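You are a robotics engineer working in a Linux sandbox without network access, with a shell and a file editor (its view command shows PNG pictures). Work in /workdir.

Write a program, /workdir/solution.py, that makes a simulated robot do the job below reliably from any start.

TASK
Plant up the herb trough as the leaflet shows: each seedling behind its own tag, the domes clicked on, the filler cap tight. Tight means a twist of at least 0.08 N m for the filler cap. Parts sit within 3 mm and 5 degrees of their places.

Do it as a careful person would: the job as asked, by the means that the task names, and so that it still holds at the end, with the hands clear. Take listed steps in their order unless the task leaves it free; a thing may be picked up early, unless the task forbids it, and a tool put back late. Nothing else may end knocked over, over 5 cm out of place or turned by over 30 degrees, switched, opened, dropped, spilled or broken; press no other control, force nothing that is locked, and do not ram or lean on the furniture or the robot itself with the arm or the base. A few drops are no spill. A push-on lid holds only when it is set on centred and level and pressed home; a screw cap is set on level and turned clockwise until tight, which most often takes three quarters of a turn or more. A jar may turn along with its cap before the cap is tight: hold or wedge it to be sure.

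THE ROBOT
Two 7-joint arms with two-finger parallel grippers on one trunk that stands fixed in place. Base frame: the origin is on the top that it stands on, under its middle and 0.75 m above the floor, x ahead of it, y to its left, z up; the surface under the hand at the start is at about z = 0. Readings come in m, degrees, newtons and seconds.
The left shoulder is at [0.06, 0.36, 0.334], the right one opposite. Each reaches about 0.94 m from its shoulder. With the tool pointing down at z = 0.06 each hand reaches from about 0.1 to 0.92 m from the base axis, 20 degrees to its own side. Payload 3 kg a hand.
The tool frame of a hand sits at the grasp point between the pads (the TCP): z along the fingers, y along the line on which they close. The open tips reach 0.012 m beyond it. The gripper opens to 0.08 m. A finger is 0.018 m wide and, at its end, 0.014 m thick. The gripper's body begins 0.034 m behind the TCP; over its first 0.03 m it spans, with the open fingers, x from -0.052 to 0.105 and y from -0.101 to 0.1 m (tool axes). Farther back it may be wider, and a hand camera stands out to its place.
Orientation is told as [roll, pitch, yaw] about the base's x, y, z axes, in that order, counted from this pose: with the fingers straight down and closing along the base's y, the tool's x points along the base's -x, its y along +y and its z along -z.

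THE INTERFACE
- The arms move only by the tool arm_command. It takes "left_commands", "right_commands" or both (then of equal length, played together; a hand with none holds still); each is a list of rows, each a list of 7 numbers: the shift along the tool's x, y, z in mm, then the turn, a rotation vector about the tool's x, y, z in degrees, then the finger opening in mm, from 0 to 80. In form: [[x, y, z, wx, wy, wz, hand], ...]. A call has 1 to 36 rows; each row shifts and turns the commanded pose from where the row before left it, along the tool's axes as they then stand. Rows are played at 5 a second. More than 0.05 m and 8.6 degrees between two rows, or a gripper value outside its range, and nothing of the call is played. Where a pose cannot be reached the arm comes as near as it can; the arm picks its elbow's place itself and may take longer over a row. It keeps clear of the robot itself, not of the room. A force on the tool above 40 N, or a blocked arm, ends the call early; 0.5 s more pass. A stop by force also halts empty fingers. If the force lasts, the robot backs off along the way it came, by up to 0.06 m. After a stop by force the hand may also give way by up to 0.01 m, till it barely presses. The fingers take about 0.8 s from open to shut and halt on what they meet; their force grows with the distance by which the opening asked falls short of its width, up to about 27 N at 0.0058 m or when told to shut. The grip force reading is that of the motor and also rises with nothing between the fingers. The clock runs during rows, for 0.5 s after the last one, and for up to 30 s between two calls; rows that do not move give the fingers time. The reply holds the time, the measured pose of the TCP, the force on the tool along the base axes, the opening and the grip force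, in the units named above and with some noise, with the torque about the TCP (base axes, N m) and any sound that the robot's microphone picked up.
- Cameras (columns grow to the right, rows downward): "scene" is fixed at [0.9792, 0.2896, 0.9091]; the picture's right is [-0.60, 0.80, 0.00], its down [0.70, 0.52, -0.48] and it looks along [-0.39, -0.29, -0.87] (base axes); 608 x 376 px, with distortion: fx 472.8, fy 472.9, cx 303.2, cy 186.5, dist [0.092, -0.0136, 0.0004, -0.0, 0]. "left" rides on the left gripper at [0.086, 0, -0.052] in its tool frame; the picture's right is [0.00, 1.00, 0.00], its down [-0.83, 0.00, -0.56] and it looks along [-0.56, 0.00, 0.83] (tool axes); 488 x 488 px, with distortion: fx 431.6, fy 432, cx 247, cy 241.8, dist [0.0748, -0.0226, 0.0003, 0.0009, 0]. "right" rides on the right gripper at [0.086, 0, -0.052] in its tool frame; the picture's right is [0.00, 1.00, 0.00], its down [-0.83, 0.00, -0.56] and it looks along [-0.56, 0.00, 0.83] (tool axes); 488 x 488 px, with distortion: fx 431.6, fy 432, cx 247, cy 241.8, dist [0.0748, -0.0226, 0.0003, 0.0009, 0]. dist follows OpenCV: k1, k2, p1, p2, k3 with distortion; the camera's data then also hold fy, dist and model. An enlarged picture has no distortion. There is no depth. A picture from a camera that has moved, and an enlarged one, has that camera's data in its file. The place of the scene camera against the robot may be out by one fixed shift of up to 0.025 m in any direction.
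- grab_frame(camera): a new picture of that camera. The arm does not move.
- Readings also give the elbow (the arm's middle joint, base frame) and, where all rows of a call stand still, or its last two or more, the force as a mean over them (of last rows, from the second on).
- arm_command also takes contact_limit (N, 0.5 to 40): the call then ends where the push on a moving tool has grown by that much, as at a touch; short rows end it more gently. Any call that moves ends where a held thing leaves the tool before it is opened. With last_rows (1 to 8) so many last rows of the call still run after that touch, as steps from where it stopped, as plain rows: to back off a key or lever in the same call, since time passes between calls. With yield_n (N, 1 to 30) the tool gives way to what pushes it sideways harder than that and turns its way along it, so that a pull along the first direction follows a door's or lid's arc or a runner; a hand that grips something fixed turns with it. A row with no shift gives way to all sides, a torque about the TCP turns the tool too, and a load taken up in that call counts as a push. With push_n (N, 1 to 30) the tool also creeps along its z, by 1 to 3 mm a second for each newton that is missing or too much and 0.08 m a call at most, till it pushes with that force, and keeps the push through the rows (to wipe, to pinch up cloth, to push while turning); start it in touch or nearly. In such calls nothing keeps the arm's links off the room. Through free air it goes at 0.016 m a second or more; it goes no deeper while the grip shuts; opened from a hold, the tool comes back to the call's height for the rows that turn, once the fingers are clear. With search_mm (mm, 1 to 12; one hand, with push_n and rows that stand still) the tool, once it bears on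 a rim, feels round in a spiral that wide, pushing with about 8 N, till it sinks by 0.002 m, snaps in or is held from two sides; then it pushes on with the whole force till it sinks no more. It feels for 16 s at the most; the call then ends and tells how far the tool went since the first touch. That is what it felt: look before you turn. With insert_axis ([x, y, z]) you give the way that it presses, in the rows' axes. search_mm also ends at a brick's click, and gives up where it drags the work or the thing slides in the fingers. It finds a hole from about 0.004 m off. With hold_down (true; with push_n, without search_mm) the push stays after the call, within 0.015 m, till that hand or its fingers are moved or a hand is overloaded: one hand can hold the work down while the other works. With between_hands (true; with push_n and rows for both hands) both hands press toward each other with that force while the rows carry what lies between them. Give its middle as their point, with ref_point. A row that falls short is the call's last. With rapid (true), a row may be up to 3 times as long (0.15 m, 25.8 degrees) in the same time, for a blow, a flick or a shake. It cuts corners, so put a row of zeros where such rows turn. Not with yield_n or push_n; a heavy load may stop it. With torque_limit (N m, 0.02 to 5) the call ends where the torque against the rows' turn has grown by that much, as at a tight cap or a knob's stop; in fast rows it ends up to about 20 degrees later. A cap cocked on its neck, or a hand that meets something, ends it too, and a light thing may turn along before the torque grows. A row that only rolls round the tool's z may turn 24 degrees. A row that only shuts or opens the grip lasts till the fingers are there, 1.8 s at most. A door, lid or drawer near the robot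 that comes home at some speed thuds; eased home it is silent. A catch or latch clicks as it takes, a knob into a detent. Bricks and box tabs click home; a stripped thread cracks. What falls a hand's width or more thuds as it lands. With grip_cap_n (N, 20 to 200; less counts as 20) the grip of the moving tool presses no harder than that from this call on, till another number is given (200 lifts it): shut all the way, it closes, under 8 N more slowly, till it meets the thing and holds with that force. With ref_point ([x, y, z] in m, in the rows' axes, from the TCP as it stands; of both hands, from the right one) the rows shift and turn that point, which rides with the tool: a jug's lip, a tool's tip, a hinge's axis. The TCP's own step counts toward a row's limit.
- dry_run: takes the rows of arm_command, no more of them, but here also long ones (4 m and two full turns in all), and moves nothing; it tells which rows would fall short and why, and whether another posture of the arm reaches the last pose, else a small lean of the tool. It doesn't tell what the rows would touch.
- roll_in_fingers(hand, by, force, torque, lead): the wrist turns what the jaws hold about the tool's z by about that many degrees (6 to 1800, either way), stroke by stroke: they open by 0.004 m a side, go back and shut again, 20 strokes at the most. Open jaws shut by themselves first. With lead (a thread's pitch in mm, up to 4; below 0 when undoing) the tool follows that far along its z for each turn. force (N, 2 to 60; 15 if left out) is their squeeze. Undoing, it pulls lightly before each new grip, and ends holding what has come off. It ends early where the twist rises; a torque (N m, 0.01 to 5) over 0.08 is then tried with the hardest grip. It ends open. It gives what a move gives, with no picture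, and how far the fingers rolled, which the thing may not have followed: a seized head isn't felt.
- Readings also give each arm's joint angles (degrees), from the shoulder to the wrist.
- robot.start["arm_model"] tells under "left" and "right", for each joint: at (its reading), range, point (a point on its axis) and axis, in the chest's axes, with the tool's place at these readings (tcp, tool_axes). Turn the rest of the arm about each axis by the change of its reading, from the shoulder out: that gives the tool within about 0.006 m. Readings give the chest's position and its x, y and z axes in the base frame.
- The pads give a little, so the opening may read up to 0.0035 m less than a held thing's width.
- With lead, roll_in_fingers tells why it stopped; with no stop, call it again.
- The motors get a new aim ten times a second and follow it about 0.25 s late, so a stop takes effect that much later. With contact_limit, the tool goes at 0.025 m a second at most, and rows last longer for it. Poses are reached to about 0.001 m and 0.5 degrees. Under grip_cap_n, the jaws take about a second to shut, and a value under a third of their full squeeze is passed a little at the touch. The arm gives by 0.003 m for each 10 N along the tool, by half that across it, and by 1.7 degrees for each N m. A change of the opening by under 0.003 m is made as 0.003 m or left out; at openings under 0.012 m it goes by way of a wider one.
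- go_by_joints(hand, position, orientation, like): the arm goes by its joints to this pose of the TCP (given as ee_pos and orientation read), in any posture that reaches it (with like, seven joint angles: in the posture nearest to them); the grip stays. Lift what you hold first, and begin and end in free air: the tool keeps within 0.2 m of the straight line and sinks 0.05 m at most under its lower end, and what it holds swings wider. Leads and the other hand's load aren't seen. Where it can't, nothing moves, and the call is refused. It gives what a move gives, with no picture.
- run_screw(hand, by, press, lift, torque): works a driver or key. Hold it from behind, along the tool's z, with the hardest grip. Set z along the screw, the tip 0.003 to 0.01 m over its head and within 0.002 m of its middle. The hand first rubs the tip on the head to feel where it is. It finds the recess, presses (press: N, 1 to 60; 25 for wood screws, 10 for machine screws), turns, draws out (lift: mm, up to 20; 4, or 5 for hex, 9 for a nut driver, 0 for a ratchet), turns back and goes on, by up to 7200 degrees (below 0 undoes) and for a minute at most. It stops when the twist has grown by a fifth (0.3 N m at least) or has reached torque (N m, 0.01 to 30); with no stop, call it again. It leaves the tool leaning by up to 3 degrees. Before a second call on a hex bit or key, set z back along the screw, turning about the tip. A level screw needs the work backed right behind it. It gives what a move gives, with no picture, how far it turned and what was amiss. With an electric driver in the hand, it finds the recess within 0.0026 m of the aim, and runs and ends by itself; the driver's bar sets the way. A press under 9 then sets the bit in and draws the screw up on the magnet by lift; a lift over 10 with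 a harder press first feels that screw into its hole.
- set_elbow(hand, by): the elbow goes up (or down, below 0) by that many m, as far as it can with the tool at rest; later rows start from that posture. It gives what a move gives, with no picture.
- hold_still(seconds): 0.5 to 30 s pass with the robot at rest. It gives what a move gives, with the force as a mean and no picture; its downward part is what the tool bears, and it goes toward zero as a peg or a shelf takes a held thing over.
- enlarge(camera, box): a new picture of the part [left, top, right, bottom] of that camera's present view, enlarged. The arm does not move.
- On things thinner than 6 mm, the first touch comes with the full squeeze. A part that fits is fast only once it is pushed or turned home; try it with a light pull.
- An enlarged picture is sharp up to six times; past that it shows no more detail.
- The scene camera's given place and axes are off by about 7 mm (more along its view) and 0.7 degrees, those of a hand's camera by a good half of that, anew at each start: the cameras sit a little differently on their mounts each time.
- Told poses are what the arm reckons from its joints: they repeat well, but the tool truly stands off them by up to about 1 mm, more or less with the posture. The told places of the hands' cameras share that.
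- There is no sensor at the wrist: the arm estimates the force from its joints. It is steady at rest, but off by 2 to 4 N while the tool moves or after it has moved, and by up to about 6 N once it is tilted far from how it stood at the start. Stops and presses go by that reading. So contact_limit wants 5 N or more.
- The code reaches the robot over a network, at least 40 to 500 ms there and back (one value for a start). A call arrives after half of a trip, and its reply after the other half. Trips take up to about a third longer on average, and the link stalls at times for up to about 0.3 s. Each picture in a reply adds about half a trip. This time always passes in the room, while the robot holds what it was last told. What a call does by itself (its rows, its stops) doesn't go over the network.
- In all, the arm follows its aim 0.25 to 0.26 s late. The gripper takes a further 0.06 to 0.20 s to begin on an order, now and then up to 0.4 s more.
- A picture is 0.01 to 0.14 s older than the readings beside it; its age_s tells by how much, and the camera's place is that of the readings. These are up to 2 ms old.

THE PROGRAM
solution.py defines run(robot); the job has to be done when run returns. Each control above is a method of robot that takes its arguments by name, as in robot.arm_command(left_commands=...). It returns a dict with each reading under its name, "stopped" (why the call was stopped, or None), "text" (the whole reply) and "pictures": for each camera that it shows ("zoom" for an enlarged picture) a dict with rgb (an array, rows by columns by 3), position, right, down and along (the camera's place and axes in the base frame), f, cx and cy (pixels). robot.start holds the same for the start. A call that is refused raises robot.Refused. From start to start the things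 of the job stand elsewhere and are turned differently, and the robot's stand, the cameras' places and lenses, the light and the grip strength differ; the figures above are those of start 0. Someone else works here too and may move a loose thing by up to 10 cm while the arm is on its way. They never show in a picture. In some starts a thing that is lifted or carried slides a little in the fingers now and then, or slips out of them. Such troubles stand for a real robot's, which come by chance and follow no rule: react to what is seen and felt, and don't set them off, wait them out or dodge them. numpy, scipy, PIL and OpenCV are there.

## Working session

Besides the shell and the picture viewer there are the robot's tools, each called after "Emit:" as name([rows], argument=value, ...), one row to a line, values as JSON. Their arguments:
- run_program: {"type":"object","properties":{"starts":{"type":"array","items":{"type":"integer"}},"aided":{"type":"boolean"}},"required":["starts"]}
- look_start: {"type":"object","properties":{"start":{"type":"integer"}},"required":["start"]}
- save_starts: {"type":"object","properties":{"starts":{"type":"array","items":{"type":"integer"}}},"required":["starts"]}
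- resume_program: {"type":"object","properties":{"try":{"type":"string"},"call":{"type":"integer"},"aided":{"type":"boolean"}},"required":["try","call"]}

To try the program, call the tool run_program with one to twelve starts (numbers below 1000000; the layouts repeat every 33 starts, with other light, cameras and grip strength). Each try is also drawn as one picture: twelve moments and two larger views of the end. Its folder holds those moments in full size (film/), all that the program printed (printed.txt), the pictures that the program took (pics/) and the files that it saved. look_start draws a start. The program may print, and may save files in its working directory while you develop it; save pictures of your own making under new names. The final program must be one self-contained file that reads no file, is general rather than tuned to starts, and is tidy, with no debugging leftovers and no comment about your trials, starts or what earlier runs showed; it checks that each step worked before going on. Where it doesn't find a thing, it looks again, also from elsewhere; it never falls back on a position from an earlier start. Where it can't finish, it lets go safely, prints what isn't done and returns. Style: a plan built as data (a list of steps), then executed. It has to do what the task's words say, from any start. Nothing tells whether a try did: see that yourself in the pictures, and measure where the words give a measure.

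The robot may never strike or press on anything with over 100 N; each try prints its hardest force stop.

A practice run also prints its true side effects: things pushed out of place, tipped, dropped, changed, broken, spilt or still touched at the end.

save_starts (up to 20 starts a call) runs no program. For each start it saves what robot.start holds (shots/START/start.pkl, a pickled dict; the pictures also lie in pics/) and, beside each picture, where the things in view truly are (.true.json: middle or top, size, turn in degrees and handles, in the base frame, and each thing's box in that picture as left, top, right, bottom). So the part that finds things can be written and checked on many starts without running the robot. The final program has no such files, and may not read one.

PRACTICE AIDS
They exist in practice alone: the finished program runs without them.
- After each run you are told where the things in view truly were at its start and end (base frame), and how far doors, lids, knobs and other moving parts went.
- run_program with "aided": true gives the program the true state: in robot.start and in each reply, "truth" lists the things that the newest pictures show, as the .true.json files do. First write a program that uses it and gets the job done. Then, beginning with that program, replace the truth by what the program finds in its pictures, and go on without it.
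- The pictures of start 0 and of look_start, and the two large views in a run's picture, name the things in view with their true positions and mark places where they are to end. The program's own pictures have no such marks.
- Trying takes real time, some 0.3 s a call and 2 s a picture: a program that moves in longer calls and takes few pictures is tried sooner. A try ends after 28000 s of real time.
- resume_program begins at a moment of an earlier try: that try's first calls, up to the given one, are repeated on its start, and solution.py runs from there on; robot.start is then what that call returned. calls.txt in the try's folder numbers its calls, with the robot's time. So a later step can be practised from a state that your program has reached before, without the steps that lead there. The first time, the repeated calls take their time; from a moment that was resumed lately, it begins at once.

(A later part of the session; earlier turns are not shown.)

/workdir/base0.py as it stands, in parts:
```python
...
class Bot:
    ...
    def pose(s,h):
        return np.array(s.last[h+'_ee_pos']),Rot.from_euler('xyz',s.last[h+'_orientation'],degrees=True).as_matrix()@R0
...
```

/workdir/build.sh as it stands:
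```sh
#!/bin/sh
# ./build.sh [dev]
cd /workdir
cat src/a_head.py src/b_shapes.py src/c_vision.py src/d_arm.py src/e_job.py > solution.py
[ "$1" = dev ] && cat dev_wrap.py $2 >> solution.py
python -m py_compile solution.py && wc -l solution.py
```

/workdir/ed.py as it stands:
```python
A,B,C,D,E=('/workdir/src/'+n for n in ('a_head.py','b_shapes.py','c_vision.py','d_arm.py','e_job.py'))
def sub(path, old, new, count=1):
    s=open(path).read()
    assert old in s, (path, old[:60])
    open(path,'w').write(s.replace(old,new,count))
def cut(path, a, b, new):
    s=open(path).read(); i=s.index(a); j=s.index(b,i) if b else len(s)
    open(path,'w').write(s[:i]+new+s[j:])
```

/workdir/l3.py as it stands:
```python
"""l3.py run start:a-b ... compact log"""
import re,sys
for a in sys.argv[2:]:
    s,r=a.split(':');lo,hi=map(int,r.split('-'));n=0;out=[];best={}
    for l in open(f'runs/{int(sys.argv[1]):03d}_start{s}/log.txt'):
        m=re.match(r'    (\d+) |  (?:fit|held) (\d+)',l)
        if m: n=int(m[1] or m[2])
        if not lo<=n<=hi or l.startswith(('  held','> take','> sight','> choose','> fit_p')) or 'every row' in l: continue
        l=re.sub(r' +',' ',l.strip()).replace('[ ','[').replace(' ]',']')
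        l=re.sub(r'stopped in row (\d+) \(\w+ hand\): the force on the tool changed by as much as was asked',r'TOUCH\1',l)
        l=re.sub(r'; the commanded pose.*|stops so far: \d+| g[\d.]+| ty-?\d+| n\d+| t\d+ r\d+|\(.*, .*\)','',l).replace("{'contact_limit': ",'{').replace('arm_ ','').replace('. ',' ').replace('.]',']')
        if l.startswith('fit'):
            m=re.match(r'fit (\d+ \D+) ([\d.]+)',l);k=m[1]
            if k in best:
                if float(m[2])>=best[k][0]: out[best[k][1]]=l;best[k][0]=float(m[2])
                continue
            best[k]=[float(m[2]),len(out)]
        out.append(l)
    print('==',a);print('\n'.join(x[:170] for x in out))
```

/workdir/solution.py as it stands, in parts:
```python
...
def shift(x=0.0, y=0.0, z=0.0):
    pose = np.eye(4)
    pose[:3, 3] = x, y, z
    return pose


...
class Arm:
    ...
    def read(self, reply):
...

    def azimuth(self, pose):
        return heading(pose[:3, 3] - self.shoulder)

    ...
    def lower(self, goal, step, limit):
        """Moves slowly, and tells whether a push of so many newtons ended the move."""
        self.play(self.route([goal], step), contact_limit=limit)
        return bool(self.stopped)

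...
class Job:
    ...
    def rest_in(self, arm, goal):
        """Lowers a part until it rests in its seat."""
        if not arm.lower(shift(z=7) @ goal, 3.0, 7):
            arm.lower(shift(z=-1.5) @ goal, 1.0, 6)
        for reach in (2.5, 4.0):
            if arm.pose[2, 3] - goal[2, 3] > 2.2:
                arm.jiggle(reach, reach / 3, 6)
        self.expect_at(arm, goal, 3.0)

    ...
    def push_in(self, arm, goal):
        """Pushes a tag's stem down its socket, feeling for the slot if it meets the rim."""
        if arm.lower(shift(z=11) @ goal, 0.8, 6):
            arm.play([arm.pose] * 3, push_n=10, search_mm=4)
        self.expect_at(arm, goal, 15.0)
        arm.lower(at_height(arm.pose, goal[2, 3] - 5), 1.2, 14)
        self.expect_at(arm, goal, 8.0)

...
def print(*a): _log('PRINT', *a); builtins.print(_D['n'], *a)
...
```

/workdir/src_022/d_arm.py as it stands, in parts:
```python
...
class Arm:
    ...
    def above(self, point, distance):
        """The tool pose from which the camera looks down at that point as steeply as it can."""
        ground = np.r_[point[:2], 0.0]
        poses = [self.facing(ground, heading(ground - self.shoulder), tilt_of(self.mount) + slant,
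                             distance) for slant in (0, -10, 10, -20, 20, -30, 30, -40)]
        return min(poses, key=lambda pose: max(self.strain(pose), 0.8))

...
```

Emit:
run_program(starts=[67,68,69,72,73,74,76,78,79,87,96,97], aided=true)

```text
start 67: the program ran to its end; ended at 934 s after 388 calls; force stops 0; side effects: none; picture: runs/056_start67/film.png
truly, at the start (base frame, m): herb trough middle [0.511, -0.012, 0.031], turned 94.0 degrees; pot deck middle [0.495, -0.427, 0.025], turned 17.0 degrees; wick pot middle [0.666, -0.019, 0.027], turned -61.0 degrees; basil seedling middle [0.539, 0.303, 0.036], turned 81.0 degrees; basil tag middle [0.632, 0.374, 0.025], turned 81.0 degrees; wick pot middle [0.535, -0.285, 0.032], turned 95.0 degrees; chive seedling middle [0.546, 0.395, 0.038], turned -113.0 degrees; chive tag middle [0.605, 0.206, 0.025], turned 81.0 degrees; red kale seedling middle [0.526, 0.219, 0.035], turned 81.0 degrees; red kale tag middle [0.618, 0.29, 0.025], turned 81.0 degrees; filler cap middle [0.529, -0.217, 0.013], turned 95.0 degrees; clear dome middle [0.432, 0.234, 0.047], turned 81.0 degrees; clear dome middle [0.445, 0.318, 0.047], turned 81.0 degrees; clear dome middle [0.459, 0.402, 0.047], turned 81.0 degrees; parts tray middle [0.529, 0.304, 0.012], turned 81.0 degrees; folded shorts middle [0.534, 0.707, 0.024], turned 90.0 degrees
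truly, at the end (base frame, m): herb trough middle [0.511, -0.012, 0.031], turned 94.0 degrees; pot deck middle [0.51, -0.012, 0.067], turned 94.0 degrees; wick pot middle [0.508, -0.102, 0.048], turned -29.0 degrees; basil seedling middle [0.508, -0.101, 0.079], turned 26.0 degrees; basil tag middle [0.555, -0.1, 0.07], turned 94.0 degrees; wick pot middle [0.498, 0.037, 0.048], turned 114.0 degrees; chive seedling middle [0.502, -0.032, 0.081], turned -57.0 degrees; chive tag middle [0.55, -0.03, 0.07], turned 94.0 degrees; wick pot middle [0.503, -0.032, 0.048], turned 129.0 degrees; red kale seedling middle [0.498, 0.037, 0.078], turned 41.0 degrees; red kale tag middle [0.545, 0.041, 0.07], turned 94.0 degrees; filler cap middle [0.495, 0.095, 0.069], turned -68.0 degrees; clear dome middle [0.508, -0.102, 0.105], turned 130.0 degrees; clear dome middle [0.503, -0.032, 0.105], turned -3.0 degrees; clear dome middle [0.498, 0.037, 0.105], turned 0.0 degrees; orange walking shorts middle [0.259, 0.672, 0.028], its own corners (two of the hem, then the upper outer ends) [[0.222, 0.696, 0.001], [0.229, 0.602, 0.001], [0.215, 0.589, 0.044], [0.194, 0.715, 0.011]], the middle of its top edge [0.249, 0.589, 0.051], 22% lying open
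112 pot: the pot is not where it was
388 All done.

start 68: the program ran to its end; ended at 926 s after 391 calls; force stops 0; side effects: none; picture: runs/056_start68/film.png
truly, at the start (base frame, m): herb trough middle [0.494, -0.006, 0.031], turned 97.0 degrees; pot deck middle [0.473, -0.361, 0.024], turned -83.0 degrees; wick pot middle [0.68, -0.277, 0.032], turned -96.0 degrees; basil seedling middle [0.498, 0.3, 0.036], turned 93.0 degrees; basil tag middle [0.574, 0.388, 0.025], turned 93.0 degrees; wick pot middle [0.567, -0.268, 0.032], turned 97.0 degrees; chive seedling middle [0.494, 0.384, 0.038], turned 93.0 degrees; chive tag middle [0.582, 0.218, 0.025], turned 93.0 degrees; red kale seedling middle [0.502, 0.215, 0.035], turned 93.0 degrees; red kale tag middle [0.578, 0.303, 0.025], turned 93.0 degrees; filler cap middle [0.558, -0.199, 0.013], turned 97.0 degrees; clear dome middle [0.407, 0.21, 0.047], turned 93.0 degrees; clear dome middle [0.403, 0.295, 0.047], turned 93.0 degrees; clear dome middle [0.4, 0.38, 0.047], turned 93.0 degrees; parts tray middle [0.571, -0.304, 0.007], turned 97.0 degrees; parts tray middle [0.488, 0.299, 0.012], turned 93.0 degrees
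truly, at the end (base frame, m): herb trough middle [0.494, -0.006, 0.031], turned 97.0 degrees; pot deck middle [0.495, -0.007, 0.067], turned 97.0 degrees; wick pot middle [0.48, 0.042, 0.048], turned -74.0 degrees; basil seedling middle [0.498, -0.096, 0.079], turned 44.0 degrees; basil tag middle [0.544, -0.092, 0.07], turned 97.0 degrees; wick pot middle [0.489, -0.027, 0.048], turned 114.0 degrees; chive seedling middle [0.488, -0.027, 0.081], turned 149.0 degrees; chive tag middle [0.536, -0.022, 0.07], turned 97.0 degrees; wick pot middle [0.498, -0.096, 0.048], turned -68.0 degrees; red kale seedling middle [0.479, 0.043, 0.078], turned 164.0 degrees; red kale tag middle [0.526, 0.047, 0.07], turned 97.0 degrees; filler cap middle [0.474, 0.1, 0.069], turned -70.0 degrees; clear dome middle [0.498, -0.096, 0.105], turned 140.0 degrees; clear dome middle [0.489, -0.027, 0.105], turned 5.0 degrees; clear dome middle [0.48, 0.042, 0.105], turned 12.0 degrees; folded shorts middle [0.435, 0.703, 0.024], turned 98.0 degrees
391 All done.

start 69: the program ran to its end; ended at 906 s after 385 calls; force stops 0; side effects: none; picture: runs/056_start69/film.png
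truly, at the start (base frame, m): herb trough middle [0.456, -0.047, 0.031], turned 84.0 degrees; pot deck middle [0.484, -0.424, 0.025], turned -177.0 degrees; wick pot middle [0.574, -0.236, 0.032], turned 152.0 degrees; basil seedling middle [0.523, 0.258, 0.036], turned 82.0 degrees; basil tag middle [0.615, 0.331, 0.025], turned 82.0 degrees; wick pot middle [0.478, -0.318, 0.032], turned 93.0 degrees; chive seedling middle [0.536, 0.342, 0.038], turned 82.0 degrees; chive tag middle [0.59, 0.162, 0.025], turned 82.0 degrees; wick pot middle [0.384, -0.311, 0.032], turned -94.0 degrees; red kale seedling middle [0.511, 0.174, 0.035], turned 82.0 degrees; red kale tag middle [0.602, 0.247, 0.025], turned 82.0 degrees; clear dome middle [0.417, 0.188, 0.047], turned 82.0 degrees; clear dome middle [0.429, 0.272, 0.047], turned 82.0 degrees; clear dome middle [0.442, 0.356, 0.047], turned 82.0 degrees; parts tray middle [0.513, 0.26, 0.012], turned 82.0 degrees; folded shorts middle [0.519, 0.672, 0.024], turned 89.0 degrees
truly, at the end (base frame, m): herb trough middle [0.455, -0.048, 0.031], turned 84.0 degrees; pot deck middle [0.454, -0.047, 0.067], turned 84.0 degrees; wick pot middle [0.437, -0.136, 0.048], turned 160.0 degrees; basil seedling middle [0.438, -0.136, 0.079], turned 16.0 degrees; basil tag middle [0.484, -0.141, 0.07], turned 84.0 degrees; wick pot middle [0.444, -0.066, 0.048], turned 145.0 degrees; chive seedling middle [0.443, -0.065, 0.081], turned 133.0 degrees; chive tag middle [0.49, -0.072, 0.07], turned 84.0 degrees; wick pot middle [0.451, 0.003, 0.048], turned -20.0 degrees; red kale seedling middle [0.45, 0.004, 0.078], turned 150.0 degrees; red kale tag middle [0.497, -0.002, 0.07], turned 84.0 degrees; filler cap middle [0.457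, 0.061, 0.069], turned -34.0 degrees; clear dome middle [0.437, -0.136, 0.105], turned 105.0 degrees; clear dome middle [0.444, -0.066, 0.105], turned 93.0 degrees; clear dome middle [0.451, 0.003, 0.105], turned -30.0 degrees; folded shorts middle [0.519, 0.672, 0.024], turned 89.0 degrees
326 dome: the dome is not where it was
385 All done.

start 72: the program ran to its end; ended at 792 s after 377 calls; force stops 0; side effects: none; picture: runs/056_start72/film.png
truly, at the start (base frame, m): herb trough middle [0.51, -0.076, 0.031], turned 84.0 degrees; pot deck middle [0.559, -0.531, 0.023], turned 174.0 degrees; wick pot middle [0.672, -0.204, 0.027], turned 4.0 degrees; basil seedling middle [0.597, 0.227, 0.036], turned 81.0 degrees; basil tag middle [0.689, 0.299, 0.025], turned 81.0 degrees; wick pot middle [0.519, -0.362, 0.032], turned 86.0 degrees; chive seedling middle [0.61, 0.311, 0.038], turned 81.0 degrees; chive tag middle [0.664, 0.131, 0.025], turned 81.0 degrees; wick pot middle [0.407, -0.324, 0.032], turned -120.0 degrees; red kale seedling middle [0.567, 0.133, 0.035], turned 48.0 degrees; red kale tag middle [0.676, 0.215, 0.025], turned 81.0 degrees; filler cap middle [0.523, -0.293, 0.013], turned 86.0 degrees; clear dome middle [0.491, 0.157, 0.047], turned 81.0 degrees; clear dome middle [0.503, 0.241, 0.047], turned 81.0 degrees; clear dome middle [0.516, 0.325, 0.047], turned 81.0 degrees; parts tray middle [0.587, 0.229, 0.012], turned 81.0 degrees
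truly, at the end (base frame, m): herb trough middle [0.51, -0.076, 0.031], turned 84.0 degrees; pot deck middle [0.51, -0.076, 0.067], turned 83.0 degrees; wick pot middle [0.492, -0.164, 0.048], turned -77.0 degrees; basil seedling middle [0.491, -0.164, 0.079], turned 58.0 degrees; basil tag middle [0.538, -0.17, 0.07], turned 83.0 degrees; wick pot middle [0.508, -0.025, 0.048], turned 96.0 degrees; chive seedling middle [0.5, -0.094, 0.081], turned 144.0 degrees; chive tag middle [0.545, -0.101, 0.07], turned 83.0 degrees; wick pot middle [0.5, -0.095, 0.048], turned -43.0 degrees; red kale seedling middle [0.507, -0.024, 0.078], turned 142.0 degrees; red kale tag middle [0.553, -0.031, 0.07], turned 83.0 degrees; filler cap middle [0.514, 0.032, 0.069], turned -72.0 degrees; clear dome middle [0.492, -0.164, 0.105], turned 50.0 degrees; clear dome middle [0.5, -0.095, 0.105], turned 67.0 degrees; clear dome middle [0.508, -0.025, 0.105], turned 73.0 degrees; orange walking shorts middle [0.336, 0.619, 0.028], its own corners (two of the hem, then the upper outer ends) [[0.302, 0.646, 0.001], [0.3, 0.552, 0.001], [0.285, 0.54, 0.044], [0.276, 0.668, 0.011]], the middle of its top edge [0.319, 0.538, 0.051], 22% lying open
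377 All done.

start 73: the program ran to its end; ended at 1049 s after 454 calls; force stops 0; side effects: none; picture: runs/056_start73/film.png
truly, at the start (base frame, m): herb trough middle [0.489, 0.003, 0.031], turned 93.0 degrees; pot deck middle [0.419, -0.398, 0.025], turned 4.0 degrees; wick pot middle [0.645, -0.035, 0.027], turned -175.0 degrees; basil seedling middle [0.527, 0.313, 0.036], turned 88.0 degrees; basil tag middle [0.61, 0.395, 0.025], turned 88.0 degrees; wick pot middle [0.514, -0.276, 0.032], turned 87.0 degrees; chive seedling middle [0.53, 0.398, 0.038], turned 88.0 degrees; chive tag middle [0.605, 0.225, 0.025], turned 88.0 degrees; wick pot middle [0.438, -0.199, 0.032], turned 66.0 degrees; red kale seedling middle [0.538, 0.245, 0.035], turned 142.0 degrees; red kale tag middle [0.607, 0.31, 0.025], turned 88.0 degrees; filler cap middle [0.517, -0.207, 0.013], turned 87.0 degrees; clear dome middle [0.43, 0.23, 0.047], turned 88.0 degrees; clear dome middle [0.432, 0.315, 0.047], turned 88.0 degrees; clear dome middle [0.435, 0.4, 0.047], turned 88.0 degrees; parts tray middle [0.517, 0.313, 0.012], turned 88.0 degrees
truly, at the end (base frame, m): herb trough middle [0.488, 0.003, 0.031], turned 93.0 degrees; pot deck middle [0.488, 0.002, 0.067], turned 93.0 degrees; wick pot middle [0.484, -0.088, 0.048], turned -155.0 degrees; basil seedling middle [0.485, -0.087, 0.079], turned 41.0 degrees; basil tag middle [0.532, -0.086, 0.07], turned 93.0 degrees; wick pot middle [0.477, 0.052, 0.048], turned 46.0 degrees; chive seedling middle [0.482, -0.017, 0.081], turned 144.0 degrees; chive tag middle [0.527, -0.016, 0.07], turned 93.0 degrees; wick pot middle [0.482, -0.018, 0.048], turned 83.0 degrees; red kale seedling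 middle [0.476, 0.051, 0.078], turned -145.0 degrees; red kale tag middle [0.523, 0.054, 0.07], turned 93.0 degrees; filler cap middle [0.474, 0.11, 0.069], turned -126.0 degrees; clear dome middle [0.484, -0.088, 0.105], turned -16.0 degrees; clear dome middle [0.482, -0.018, 0.105], turned 3.0 degrees; clear dome middle [0.477, 0.052, 0.105], turned 6.0 degrees; folded shorts middle [0.508, 0.709, 0.024], turned 91.0 degrees
141 pot: stopped in row 10 (right hand): the held thing left the tool; the commanded pose is now the measured one
454 All done.

start 74: the program ran to its end; ended at 788 s after 371 calls; force stops 0; side effects: none; picture: runs/056_start74/film.png
truly, at the start (base frame, m): herb trough middle [0.544, -0.035, 0.031], turned 80.0 degrees; pot deck middle [0.442, -0.47, 0.023], turned -162.0 degrees; wick pot middle [0.627, -0.305, 0.032], turned -111.0 degrees; basil seedling middle [0.566, 0.293, 0.036], turned 93.0 degrees; basil tag middle [0.642, 0.381, 0.025], turned 93.0 degrees; wick pot middle [0.532, -0.309, 0.032], turned 82.0 degrees; chive seedling middle [0.562, 0.378, 0.038], turned 93.0 degrees; chive tag middle [0.649, 0.211, 0.025], turned 93.0 degrees; wick pot middle [0.443, -0.296, 0.032], turned 82.0 degrees; red kale seedling middle [0.569, 0.208, 0.035], turned 93.0 degrees; red kale tag middle [0.646, 0.296, 0.025], turned 93.0 degrees; filler cap middle [0.542, -0.24, 0.013], turned 82.0 degrees; clear dome middle [0.475, 0.204, 0.047], turned 93.0 degrees; clear dome middle [0.471, 0.289, 0.047], turned 93.0 degrees; clear dome middle [0.467, 0.373, 0.047], turned 93.0 degrees; parts tray middle [0.556, 0.292, 0.012], turned 93.0 degrees
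truly, at the end (base frame, m): herb trough middle [0.544, -0.035, 0.031], turned 80.0 degrees; pot deck middle [0.543, -0.036, 0.067], turned 80.0 degrees; wick pot middle [0.543, 0.015, 0.048], turned -45.0 degrees; basil seedling middle [0.519, -0.123, 0.079], turned 59.0 degrees; basil tag middle [0.565, -0.131, 0.07], turned 80.0 degrees; wick pot middle [0.519, -0.123, 0.048], turned 103.0 degrees; chive seedling middle [0.532, -0.053, 0.081], turned 149.0 degrees; chive tag middle [0.577, -0.062, 0.07], turned 80.0 degrees; wick pot middle [0.531, -0.053, 0.048], turned 133.0 degrees; red kale seedling middle [0.542, 0.015, 0.078], turned 159.0 degrees; red kale tag middle [0.589, 0.007, 0.07], turned 80.0 degrees; filler cap middle [0.553, 0.072, 0.069], turned -105.0 degrees; clear dome middle [0.519, -0.123, 0.105], turned 113.0 degrees; clear dome middle [0.531, -0.053, 0.105], turned 92.0 degrees; clear dome middle [0.543, 0.015, 0.105], turned -2.0 degrees; orange walking shorts middle [0.29, 0.642, 0.028], its own corners (two of the hem, then the upper outer ends) [[0.254, 0.667, 0.001], [0.258, 0.573, 0.001], [0.244, 0.56, 0.044], [0.227, 0.688, 0.011]], the middle of its top edge [0.278, 0.56, 0.051], 22% lying open
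371 All done.

start 76: the program ran to its end; ended at 870 s after 399 calls; force stops 0; side effects: none; picture: runs/056_start76/film.png
truly, at the start (base frame, m): herb trough middle [0.556, -0.093, 0.031], turned 87.0 degrees; pot deck middle [0.623, -0.528, 0.024], turned 171.0 degrees; wick pot middle [0.722, -0.229, 0.027], turned -58.0 degrees; basil seedling middle [0.56, 0.242, 0.036], turned 105.0 degrees; basil tag middle [0.616, 0.344, 0.025], turned 105.0 degrees; wick pot middle [0.564, -0.375, 0.032], turned 102.0 degrees; chive seedling middle [0.54, 0.305, 0.038], turned -130.0 degrees; chive tag middle [0.659, 0.18, 0.025], turned 105.0 degrees; wick pot middle [0.452, -0.408, 0.032], turned 161.0 degrees; red kale seedling middle [0.594, 0.146, 0.035], turned -3.0 degrees; red kale tag middle [0.637, 0.262, 0.025], turned 105.0 degrees; filler cap middle [0.549, -0.307, 0.013], turned 102.0 degrees; clear dome middle [0.489, 0.135, 0.047], turned 105.0 degrees; clear dome middle [0.468, 0.218, 0.047], turned 105.0 degrees; clear dome middle [0.446, 0.3, 0.047], turned 105.0 degrees; parts tray middle [0.55, 0.239, 0.012], turned 105.0 degrees
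truly, at the end (base frame, m): herb trough middle [0.555, -0.093, 0.031], turned 87.0 degrees; pot deck middle [0.555, -0.093, 0.067], turned 87.0 degrees; wick pot middle [0.542, -0.183, 0.048], turned -23.0 degrees; basil seedling middle [0.542, -0.184, 0.079], turned 71.0 degrees; basil tag middle [0.589, -0.185, 0.07], turned 88.0 degrees; wick pot middle [0.545, -0.112, 0.048], turned 112.0 degrees; chive seedling middle [0.545, -0.112, 0.081], turned -43.0 degrees; chive tag middle [0.592, -0.115, 0.07], turned 87.0 degrees; wick pot middle [0.548, -0.043, 0.048], turned -145.0 degrees; red kale seedling middle [0.549, -0.042, 0.078], turned 62.0 degrees; red kale tag middle [0.595, -0.045, 0.07], turned 86.0 degrees; filler cap middle [0.552, 0.015, 0.069], turned -45.0 degrees; clear dome middle [0.542, -0.183, 0.105], turned 99.0 degrees; clear dome middle [0.545, -0.112, 0.105], turned 68.0 degrees; clear dome middle [0.548, -0.043, 0.105], turned 7.0 degrees; orange walking shorts middle [0.261, 0.567, 0.028], its own corners (two of the hem, then the upper outer ends) [[0.223, 0.589, 0.001], [0.234, 0.495, 0.001], [0.22, 0.482, 0.044], [0.194, 0.607, 0.011]], the middle of its top edge [0.254, 0.483, 0.051], 22% lying open
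339 dome: the dome is not where it was
399 All done.

start 78: the program ran to its end; ended at 828 s after 388 calls; force stops 0; side effects: none; picture: runs/056_start78/film.png
truly, at the start (base frame, m): herb trough middle [0.503, -0.052, 0.031], turned 80.0 degrees; pot deck middle [0.407, -0.454, 0.025], turned -179.0 degrees; wick pot middle [0.581, -0.338, 0.032], turned 84.0 degrees; basil seedling middle [0.536, 0.293, 0.036], turned 83.0 degrees; basil tag middle [0.626, 0.367, 0.025], turned 83.0 degrees; wick pot middle [0.492, -0.329, 0.032], turned 84.0 degrees; chive seedling middle [0.562, 0.373, 0.038], turned 173.0 degrees; chive tag middle [0.605, 0.198, 0.025], turned 83.0 degrees; wick pot middle [0.641, -0.13, 0.027], turned 162.0 degrees; red kale seedling middle [0.526, 0.208, 0.035], turned 83.0 degrees; red kale tag middle [0.616, 0.283, 0.025], turned 83.0 degrees; filler cap middle [0.499, -0.26, 0.013], turned 84.0 degrees; clear dome middle [0.431, 0.22, 0.047], turned 83.0 degrees; clear dome middle [0.442, 0.304, 0.047], turned 83.0 degrees; clear dome middle [0.452, 0.389, 0.047], turned 83.0 degrees; parts tray middle [0.526, 0.294, 0.012], turned 83.0 degrees
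truly, at the end (base frame, m): herb trough middle [0.504, -0.052, 0.031], turned 79.0 degrees; pot deck middle [0.503, -0.052, 0.067], turned 79.0 degrees; wick pot middle [0.503, -0.001, 0.048], turned 148.0 degrees; basil seedling middle [0.477, -0.138, 0.079], turned 39.0 degrees; basil tag middle [0.524, -0.148, 0.07], turned 79.0 degrees; wick pot middle [0.491, -0.07, 0.048], turned 111.0 degrees; chive seedling middle [0.49, -0.069, 0.081], turned -126.0 degrees; chive tag middle [0.537, -0.079, 0.07], turned 80.0 degrees; wick pot middle [0.478, -0.139, 0.048], turned -176.0 degrees; red kale seedling middle [0.503, -0.001, 0.078], turned 176.0 degrees; red kale tag middle [0.549, -0.011, 0.07], turned 79.0 degrees; filler cap middle [0.515, 0.055, 0.069], turned -90.0 degrees; clear dome middle [0.478, -0.139, 0.105], turned -17.0 degrees; clear dome middle [0.491, -0.07, 0.105], turned -26.0 degrees; clear dome middle [0.503, -0.001, 0.105], turned 5.0 degrees; orange walking shorts middle [0.303, 0.646, 0.028], its own corners (two of the hem, then the upper outer ends) [[0.268, 0.673, 0.001], [0.267, 0.578, 0.001], [0.252, 0.567, 0.044], [0.242, 0.695, 0.011]], the middle of its top edge [0.286, 0.564, 0.051], 22% lying open
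388 All done.

start 79: the program ran to its end; ended at 962 s after 402 calls; force stops 0; side effects: none; picture: runs/056_start79/film.png
truly, at the start (base frame, m): herb trough middle [0.551, -0.233, 0.031], turned 99.0 degrees; pot deck middle [0.54, -0.651, 0.025], turned -179.0 degrees; wick pot middle [0.665, -0.444, 0.032], turned 135.0 degrees; basil seedling middle [0.563, 0.082, 0.036], turned 88.0 degrees; basil tag middle [0.647, 0.163, 0.025], turned 88.0 degrees; wick pot middle [0.554, -0.509, 0.032], turned 88.0 degrees; chive seedling middle [0.567, 0.167, 0.038], turned 88.0 degrees; chive tag middle [0.639, -0.006, 0.025], turned 88.0 degrees; wick pot middle [0.438, -0.478, 0.032], turned 129.0 degrees; red kale seedling middle [0.559, -0.003, 0.035], turned 88.0 degrees; red kale tag middle [0.643, 0.078, 0.025], turned 88.0 degrees; filler cap middle [0.556, -0.44, 0.013], turned 88.0 degrees; clear dome middle [0.464, 0.001, 0.047], turned 88.0 degrees; clear dome middle [0.468, 0.086, 0.047], turned 88.0 degrees; clear dome middle [0.472, 0.171, 0.047], turned 88.0 degrees; parts tray middle [0.553, 0.082, 0.012], turned 88.0 degrees
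truly, at the end (base frame, m): herb trough middle [0.552, -0.233, 0.031], turned 99.0 degrees; pot deck middle [0.551, -0.234, 0.067], turned 99.0 degrees; wick pot middle [0.558, -0.324, 0.048], turned 157.0 degrees; basil seedling middle [0.559, -0.325, 0.079], turned -5.0 degrees; basil tag middle [0.603, -0.317, 0.07], turned 99.0 degrees; wick pot middle [0.535, -0.186, 0.048], turned 124.0 degrees; chive seedling middle [0.545, -0.256, 0.081], turned -12.0 degrees; chive tag middle [0.592, -0.247, 0.07], turned 99.0 degrees; wick pot middle [0.546, -0.255, 0.048], turned -161.0 degrees; red kale seedling middle [0.535, -0.186, 0.078], turned 20.0 degrees; red kale tag middle [0.581, -0.179, 0.07], turned 99.0 degrees; filler cap middle [0.526, -0.129, 0.069], turned -71.0 degrees; clear dome middle [0.558, -0.324, 0.105], turned 58.0 degrees; clear dome middle [0.546, -0.255, 0.105], turned 69.0 degrees; clear dome middle [0.535, -0.186, 0.105], turned 129.0 degrees; orange walking shorts middle [0.291, 0.445, 0.028], its own corners (two of the hem, then the upper outer ends) [[0.254, 0.469, 0.001], [0.259, 0.375, 0.001], [0.245, 0.362, 0.044], [0.227, 0.49, 0.011]], the middle of its top edge [0.279, 0.362, 0.051], 22% lying open
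187 chive seedling: the chive seedling is not where it was
402 All done.

start 87: the program ran to its end; ended at 932 s after 411 calls; force stops 0; side effects: none; picture: runs/056_start87/film.png
truly, at the start (base frame, m): herb trough middle [0.513, -0.085, 0.031], turned 96.0 degrees; pot deck middle [0.46, -0.515, 0.024], turned 18.0 degrees; wick pot middle [0.651, -0.139, 0.027], turned -59.0 degrees; basil seedling middle [0.551, 0.232, 0.036], turned 90.0 degrees; basil tag middle [0.63, 0.317, 0.025], turned 90.0 degrees; wick pot middle [0.491, -0.355, 0.032], turned 84.0 degrees; chive seedling middle [0.55, 0.317, 0.038], turned 90.0 degrees; chive tag middle [0.631, 0.147, 0.025], turned 90.0 degrees; wick pot middle [0.209, -0.361, 0.027], turned 148.0 degrees; red kale seedling middle [0.551, 0.147, 0.035], turned 90.0 degrees; red kale tag middle [0.631, 0.232, 0.025], turned 90.0 degrees; filler cap middle [0.499, -0.287, 0.013], turned 84.0 degrees; clear dome middle [0.456, 0.146, 0.047], turned 90.0 degrees; clear dome middle [0.456, 0.231, 0.047], turned 90.0 degrees; clear dome middle [0.455, 0.316, 0.047], turned 90.0 degrees; parts tray middle [0.541, 0.232, 0.012], turned 90.0 degrees
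truly, at the end (base frame, m): herb trough middle [0.514, -0.086, 0.031], turned 96.0 degrees; pot deck middle [0.515, -0.086, 0.067], turned 96.0 degrees; wick pot middle [0.516, -0.177, 0.048], turned -15.0 degrees; basil seedling middle [0.515, -0.177, 0.079], turned -3.0 degrees; basil tag middle [0.562, -0.172, 0.07], turned 96.0 degrees; wick pot middle [0.509, -0.106, 0.048], turned 138.0 degrees; chive seedling middle [0.508, -0.106, 0.081], turned 137.0 degrees; chive tag middle [0.555, -0.102, 0.07], turned 96.0 degrees; wick pot middle [0.501, -0.037, 0.048], turned -116.0 degrees; red kale seedling middle [0.501, -0.037, 0.078], turned 162.0 degrees; red kale tag middle [0.547, -0.033, 0.07], turned 96.0 degrees; filler cap middle [0.495, 0.02, 0.069], turned -75.0 degrees; clear dome middle [0.516, -0.177, 0.105], turned 54.0 degrees; clear dome middle [0.509, -0.106, 0.105], turned 109.0 degrees; clear dome middle [0.501, -0.037, 0.105], turned 10.0 degrees; orange walking shorts middle [0.309, 0.612, 0.028], its own corners (two of the hem, then the upper outer ends) [[0.275, 0.639, 0.001], [0.273, 0.544, 0.001], [0.257, 0.533, 0.044], [0.248, 0.661, 0.011]], the middle of its top edge [0.291, 0.53, 0.051], 22% lying open
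130 pot: the pot is not where it was
411 All done.

start 96: the program ran to its end; ended at 808 s after 388 calls; force stops 0; side effects: none; picture: runs/056_start96/film.png
truly, at the start (base frame, m): herb trough middle [0.469, 0.014, 0.031], turned 91.0 degrees; pot deck middle [0.592, -0.394, 0.025], turned -177.0 degrees; wick pot middle [0.663, -0.235, 0.032], turned -167.0 degrees; basil seedling middle [0.503, 0.349, 0.036], turned 101.0 degrees; basil tag middle [0.565, 0.448, 0.025], turned 101.0 degrees; wick pot middle [0.546, -0.264, 0.032], turned 93.0 degrees; chive seedling middle [0.486, 0.432, 0.038], turned 101.0 degrees; chive tag middle [0.598, 0.281, 0.025], turned 101.0 degrees; red kale seedling middle [0.512, 0.279, 0.035], turned 61.0 degrees; red kale tag middle [0.581, 0.364, 0.025], turned 101.0 degrees; filler cap middle [0.542, -0.195, 0.013], turned 93.0 degrees; clear dome middle [0.426, 0.247, 0.047], turned 101.0 degrees; clear dome middle [0.41, 0.331, 0.047], turned 101.0 degrees; clear dome middle [0.393, 0.414, 0.047], turned 101.0 degrees; folded shorts middle [0.465, 0.723, 0.024], turned 95.0 degrees; parts tray middle [0.493, 0.347, 0.012], turned 101.0 degrees
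truly, at the end (base frame, m): herb trough middle [0.469, 0.013, 0.031], turned 91.0 degrees; pot deck middle [0.468, 0.013, 0.067], turned 91.0 degrees; wick pot middle [0.459, -0.007, 0.048], turned -164.0 degrees; basil seedling middle [0.46, -0.077, 0.079], turned 25.0 degrees; basil tag middle [0.507, -0.077, 0.07], turned 91.0 degrees; wick pot middle [0.46, -0.077, 0.048], turned 108.0 degrees; chive seedling middle [0.46, -0.007, 0.081], turned 144.0 degrees; chive tag middle [0.506, -0.007, 0.07], turned 91.0 degrees; wick pot middle [0.458, 0.063, 0.048], turned -15.0 degrees; red kale seedling middle [0.459, 0.063, 0.078], turned 151.0 degrees; red kale tag middle [0.506, 0.063, 0.07], turned 91.0 degrees; filler cap middle [0.459, 0.121, 0.069], turned -114.0 degrees; clear dome middle [0.46, -0.077, 0.105], turned 22.0 degrees; clear dome middle [0.459, -0.007, 0.105], turned 28.0 degrees; clear dome middle [0.458, 0.063, 0.105], turned 18.0 degrees; folded shorts middle [0.465, 0.723, 0.024], turned 95.0 degrees
388 All done.

start 97: the program ran to its end; ended at 871 s after 427 calls; force stops 0; side effects: none; picture: runs/056_start97/film.png
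truly, at the start (base frame, m): herb trough middle [0.526, -0.014, 0.031], turned 81.0 degrees; pot deck middle [0.592, -0.412, 0.025], turned -178.0 degrees; wick pot middle [0.679, -0.023, 0.027], turned 31.0 degrees; basil seedling middle [0.54, 0.311, 0.036], turned 96.0 degrees; basil tag middle [0.611, 0.404, 0.025], turned 96.0 degrees; wick pot middle [0.547, -0.276, 0.032], turned 92.0 degrees; chive seedling middle [0.531, 0.395, 0.038], turned 96.0 degrees; chive tag middle [0.629, 0.235, 0.025], turned 96.0 degrees; wick pot middle [0.63, -0.252, 0.032], turned 20.0 degrees; red kale seedling middle [0.554, 0.219, 0.035], turned 58.0 degrees; red kale tag middle [0.62, 0.319, 0.025], turned 96.0 degrees; filler cap middle [0.545, -0.207, 0.013], turned 92.0 degrees; clear dome middle [0.445, 0.212, 0.034], turned 38.0 degrees; clear dome middle [0.446, 0.301, 0.047], turned 96.0 degrees; clear dome middle [0.437, 0.386, 0.047], turned 96.0 degrees; parts tray middle [0.53, 0.31, 0.012], turned 96.0 degrees
truly, at the end (base frame, m): herb trough middle [0.526, -0.02, 0.031], turned 81.0 degrees; pot deck middle [0.525, -0.021, 0.067], turned 81.0 degrees; wick pot middle [0.503, -0.108, 0.048], turned -70.0 degrees; basil seedling middle [0.503, -0.107, 0.079], turned 28.0 degrees; basil tag middle [0.548, -0.116, 0.07], turned 81.0 degrees; wick pot middle [0.525, 0.03, 0.048], turned 156.0 degrees; chive seedling middle [0.513, -0.039, 0.081], turned 150.0 degrees; chive tag middle [0.559, -0.047, 0.07], turned 80.0 degrees; wick pot middle [0.513, -0.039, 0.048], turned 24.0 degrees; red kale seedling middle [0.524, 0.03, 0.078], turned 38.0 degrees; red kale tag middle [0.571, 0.022, 0.07], turned 80.0 degrees; filler cap middle [0.534, 0.087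, 0.069], turned -128.0 degrees; clear dome middle [0.525, 0.03, 0.105], turned 176.0 degrees; clear dome middle [0.503, -0.108, 0.105], turned 121.0 degrees; clear dome middle [0.513, -0.039, 0.105], turned -1.0 degrees; folded shorts middle [0.502, 0.703, 0.024], turned 93.0 degrees
427 All done.
```

```bash
cd /workdir; cat t_t.py; python t_t.py 56 97 trough 0 430 | head -20; for a in 67:112 69:326 76:339 79:187 87:130; do s=${a%:*}; n=${a#*:}; grep -E "fit $n " runs/056_start$s/log.txt | tail -1 | cut -c1-150; done
```

```text
"""t_t.py run start word a b : true places over time"""
from t_lib import *
import sys
run,s,w,a,b=sys.argv[1:6];pics,_=R(run,s);seen=[]
for n,e in pics.items():
    for t in e['truth']:
        c=np.array(t['centre'])*1000
        if w in t['name'] and all(norm(c-o)>3 for o in seen):
            seen.append(c)
            if int(a)<=n<=int(b): print(n,t['name'],c.round(),t['tilt'],round(t['yaw']))
3 herb trough [526. -14.  31.] 0 81
10 herb trough leaflet [223.  -9. 133.] 0 98
262 herb trough [526. -20.  31.] 0 81
  fit 112 pot 0.14 1.00 n208 [ 455.2 -276.3   11. ] y1.0 l[ 0.  -0.2] d [-1.1  0.5  1.1] ERR [-9.9 47.7  5.5] ty68 tt0
  fit 326 dome 0.10 1.00 n175 [423.5 261.    5.4] y-133.4 l[ 0. -0.] d [-0.1 -0.2 -0.1] ERR [-30.5  67.   -0.3] ty83 tt0
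  fit 339 dome 0.07 1.00 n173 [459.  221.3   5.2] y-100.5 l[-0.  0.] d [0.  0.1 0. ] ERR [ 13.  -78.7  -0.5] ty105 tt0
  fit 187 basil seedling 0.16 1.00 n64 [542.4 152.7   6.2] y169.7 l[-0.  -0.1] d [-7.6 -1.1  0.4] ERR [ 1.4 33.7 -0.3] ty90 tt0
  fit 130 pot 0.03 1.00 n215 [ 215.2 -352.6    4.9] y-15.4 l[-0.  0.] d [ 0.1 -0.5 -0.1] ERR [ 2.2 77.4  4.4] ty147 tt0
```

```bash
cd /workdir && python l3.py 56 97:252-263 | cut -c1-230; python t_t.py 56 79 chive 0 200
```

```text
== 97:252-263
252 l 2 [551.2 -108.6 113] [-0.3 -0.2 -99.4] F [1.5 0.5 -2.3] w2.0 j11
fit 253 basil tag 1.00 0.61 [552.8 -108.6 76.4] y81.7 l[-0.1 0.6] d [-0.1 0 0.1] ERR [2 1.4 3.4] tt0
fit 253 deck 1.00 0.16 [528.7 -15 63.3] y81.4 l[-0.2 -0.1] d [-0.2 -0.3 -0] ERR [2.7 1 3.3] tt0
254 l 2 [550.8 -110.1 113] [0.4 -0.2 -99.9] F [1 0.8 -2.8] w2.0 j11
fit 255 basil tag 1.00 0.60 [552.8 -110 76.6] y81.2 l[-0.2 -0.2] d [0.1 0 0] ERR [2.7 2 3.6] tt0
fit 255 deck 1.00 0.16 [528.6 -15 63.4] y81.4 l[-0.2 -0.1] d [-0 0 0.1] ERR [2.6 1 3.4] tt0
256 l 14 {6} [551.6 -109.3 103.9] [0.3 -0.1 -99.8] F [1.4 2.2 -0.6] w2.0 j11 TOUCH14
257 l 3 {'push_n': 10, 'search_mm': 4} [547.3 -113.2 91.1] [1.2 -0.6 -99.2] F [7.3 -4.3 3.6] w2.0 j11 the left tool went since the first touch: [-0.0041, -0.0037, -0.0001
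258 l 5 {14} [547.3 -113.1 91.1] [1.2 -0.5 -99.2] F [4.1 -0.1 13.7] w2.0 j11
259 l 3 [547.3 -113.4 91.1] [1.2 -0.5 -99.2] F [2.1 -0.3 -3.8] w12.0 j11
260 l 4 [545.5 -111 140.5] [0.4 -0.1 -99.2] F [1.4 -0.2 -1.9] w12.0 j12
261 l 2 [547.5 -112.4 151.8] [0.8 -0.5 -99.2] F [2.6 1 -4] w12.0 j13
> check_seated left basil tag basil tag
fit 262 deck 1.00 0.23 [527.1 -19.5 63.5] y80.7 l[-0.2 -0.1] d [-1.5 -4.5 0] ERR [2.1 0.5 3.5] tt0
fit 262 basil tag 0.86 0.86 [550 -114.4 54.8] y80.9 l[-0.3 -0.7] d [0 0.1 -0] ERR [2.8 0.7 3.8] tt0
STEP 9 chive tag call 262
SAVE c262
263 l 28 [673.1 226.4 237.2] [-0.4 34.5 -12.8] F [4.2 -1.7 -2.2] w80.0 j-6
scene basil tag [612.3 405.8 9.9] y95.8 l[-0 0]
> inspect chive tag
3 chive seedling [567. 167.  38.] 0 88
3 chive tag [639.  -6.  25.] 0 88
187 chive seedling [541. 119.  38.] 0 90
```

```bash
cd /workdir && python - <<'E'
from ed import *
sub(E,'''        if arm.lower(shift(z=11) @ goal, 0.8, 6):
            arm.play''','''        arm.lower(shift(z=11) @ goal, 0.8, 6)
        if arm.above(goal) > 14:
            arm.play''')
s=open(E).read().replace("arm.pose[2, 3] - goal[2, 3]","arm.above(goal)");open(E,'w').write(s)
sub(D,'''    def azimuth(self, pose):''','''    def above(self, pose):
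        return self.pose[2, 3] - pose[2, 3]

    def azimuth(self, pose):''')
E
cp -r src src_056; ./build.sh; awk 'length>100{print FILENAME": "FNR": "length": "$0}' src/*.py; python -m pyflakes solution.py 2>&1 | head -3; python - <<'E'
import ast,re,collections
s=open('/workdir/solution.py').read();t=ast.parse(s)
c=collections.Counter(re.findall(r'[A-Za-z_]\w*',s))
names={n.name for n in ast.walk(t) if isinstance(n,(ast.FunctionDef,ast.ClassDef))}|{n.id for n in ast.walk(t) if isinstance(n,ast.Name)}|{n.attr for n in ast.walk(t) if isinstance(n,ast.Attribute) and isinstance(n.ctx,ast.Store)}
print([n for n in names if c[n]<2])
for f in ast.walk(t):
    if isinstance(f,ast.FunctionDef):
        loads={n.id for n in ast.walk(f) if isinstance(n,ast.Name) and isinstance(n.ctx,ast.Load)}
        st={n.id for n in ast.walk(f) if isinstance(n,ast.Name) and isinstance(n.ctx,ast.Store)}|{a.arg for a in f.args.args}
        if st-loads-{'_','self'}: print(f.name,st-loads)
E
```

```text
1899 solution.py
src/b_shapes.py: 160: 102: BODIES = {SEEDLING: Kind("plug", SEEDLING, "peat", 18, 18), DOME: Kind("bell", DOME, "glass", 33, 28)}
src/c_vision.py: 136: 103:         doubts = np.sum(wall * normals, axis=1).clip(0, None) / self.scale + 0.4 * (loop.tint is GLASS)
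src/c_vision.py: 188: 102:         return np.sqrt(trust * 12 / max(len(trust), 60)) / (0.1 + 0.15 / self.scale + self.doubts / 2)
src/c_vision.py: 240: 101:     for match, within, tolerance in stages + [(Outline.snap, mm, mm) for mm in (3.0, 2.0, 1.2, 0.8)]:
src/c_vision.py: 249: 103:     score = np.average([each.agreement(pose) for each in shown], weights=[each.seen for each in shown])
src/c_vision.py: 257: 102:     roughs = [fit(view, shape, shift(*depth * ray) @ guess, prior, others, reach) for depth in depths]
src/c_vision.py: 326: 101:     return bool(thing.kind.patch) and (tilt_of(thing.pose) > PLUMB or aloft(thing.shape, thing.pose))
src/c_vision.py: 337: 102:     return shape.laid(upright(pose) if tilt_of(pose) < PLUMB else pose, FLOOR * (shape is not TROUGH))
src/c_vision.py: 376: 101:     peaks = np.argwhere((bumps > 0.03) & (bumps == cv2.dilate(bumps, np.ones((int(2 * size),) * 2))))
src/c_vision.py: 428: 103:         return other.kind.patch and min(norm(marks), norm(middle_of(sighting) - middle_of(other))) < 21
src/c_vision.py: 453: 103:     if body and tilt_of(pose) > 45 and paint_share(view, pose, body.shape.solids[1], body.paint) > 0.4:
src/c_vision.py: 487: 101:         bases = (0,) if kind.shape is not DECK else (20,) if trough is None else (20, DECK_LEVEL + 5)
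src/c_vision.py: 488: 101:         reach, groups = 14.0, [group for base in bases for group in oblong_guesses(view, kind, base)]
src/c_vision.py: 576: 103:                 if (thing.kind.patch or sighting.outline.seen > 0.75) and credit(sighting, thing.kind):
src/c_vision.py: 595: 104:             return 0 if thing.pose is None else 1 if thing in gone else apart(thing.pose, sighting.pose)
src/d_arm.py: 73: 101:         return [Solid(carry(self.pose, finger_points(self.width, side, margin))) for side in (-1, 1)]
src/d_arm.py: 99: 101:         """Least distance from the arm's middle line, elbow up, to tall obstacles; 190 mm at most."""
src/d_arm.py: 104: 101:         elbow = self.shoulder + along + up / norm(up) * max(UPPER_ARM ** 2 - along @ along, 0) ** 0.5
src/d_arm.py: 135: 102:         """Poses through the goals; the last lies whole mm and half degrees away, as the arm moves."""
src/d_arm.py: 137: 106:         whole = np.r_[(last - self.pose)[:3, 3].round(), (2 * turn_of(last @ inv(self.pose))).round() / 2]
src/d_arm.py: 145: 103:         rows = [[*map(float, step[:3, 3]), *map(float, turn_of(step)), self.opening] for step in steps]
src/d_arm.py: 178: 102:         if abs(twist) > 25 and all(pose[2, 3] > 80 and clearance(pose, hand_boxes(80), obstacles) > 20
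src/e_job.py: 127: 102:                 arm.facing(place, arm.azimuth(place) + share * yaw, max(pitch + slant, -15), distance)
src/e_job.py: 269: 103:         around[around[:, 2] < thing.shape.lowest(pose) + 5, 2] -= 7  # fingertips may touch its support
src/e_job.py: 273: 101:         """A grip on the thing, and the pose at one of the targets to which that grip can take it."""
src/e_job.py: 297: 101:                 return Grip(arm, thing, hold, inv(pick) @ thing.pose), place @ inv(pick) @ thing.pose
src/e_job.py: 382: 103:         tools = [turn(z=spin) @ inv(arm.grasp) for spin in ((0, 180) if arm.hold.spins else ALL_ROUND)]
src/e_job.py: 391: 101:         """Sets the held thing down where it was, if it rested well there, or else on a free spot."""
src/e_job.py: 411: 105:                            key=lambda pose: apart(pose, thing.pose) / 200 - self.ease(thing, pose, hold))
src/e_job.py: 524: 102:         """Brings the held part over its seat and into it, off by the bias along the line of sight."""
src/e_job.py: 607: 102:         if sighting.score < 0.45 or raised > 2.8 or own_paint(view, sighting.pose, thing.kind) < 0.06:
src/e_job.py: 653: 101:         """Ranks like parts: first one that is on the trough, then standing ones, near ones first."""
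src/e_job.py: 701: 101:     return [heading(pose[2, :2]) + side + roll for side in (0, 180) for roll in both_ways(0, 11, 22)]
python3.13: No module named pyflakes
['object', 'isinstance', '__post_init__', 'staticmethod', 'Exception']
```

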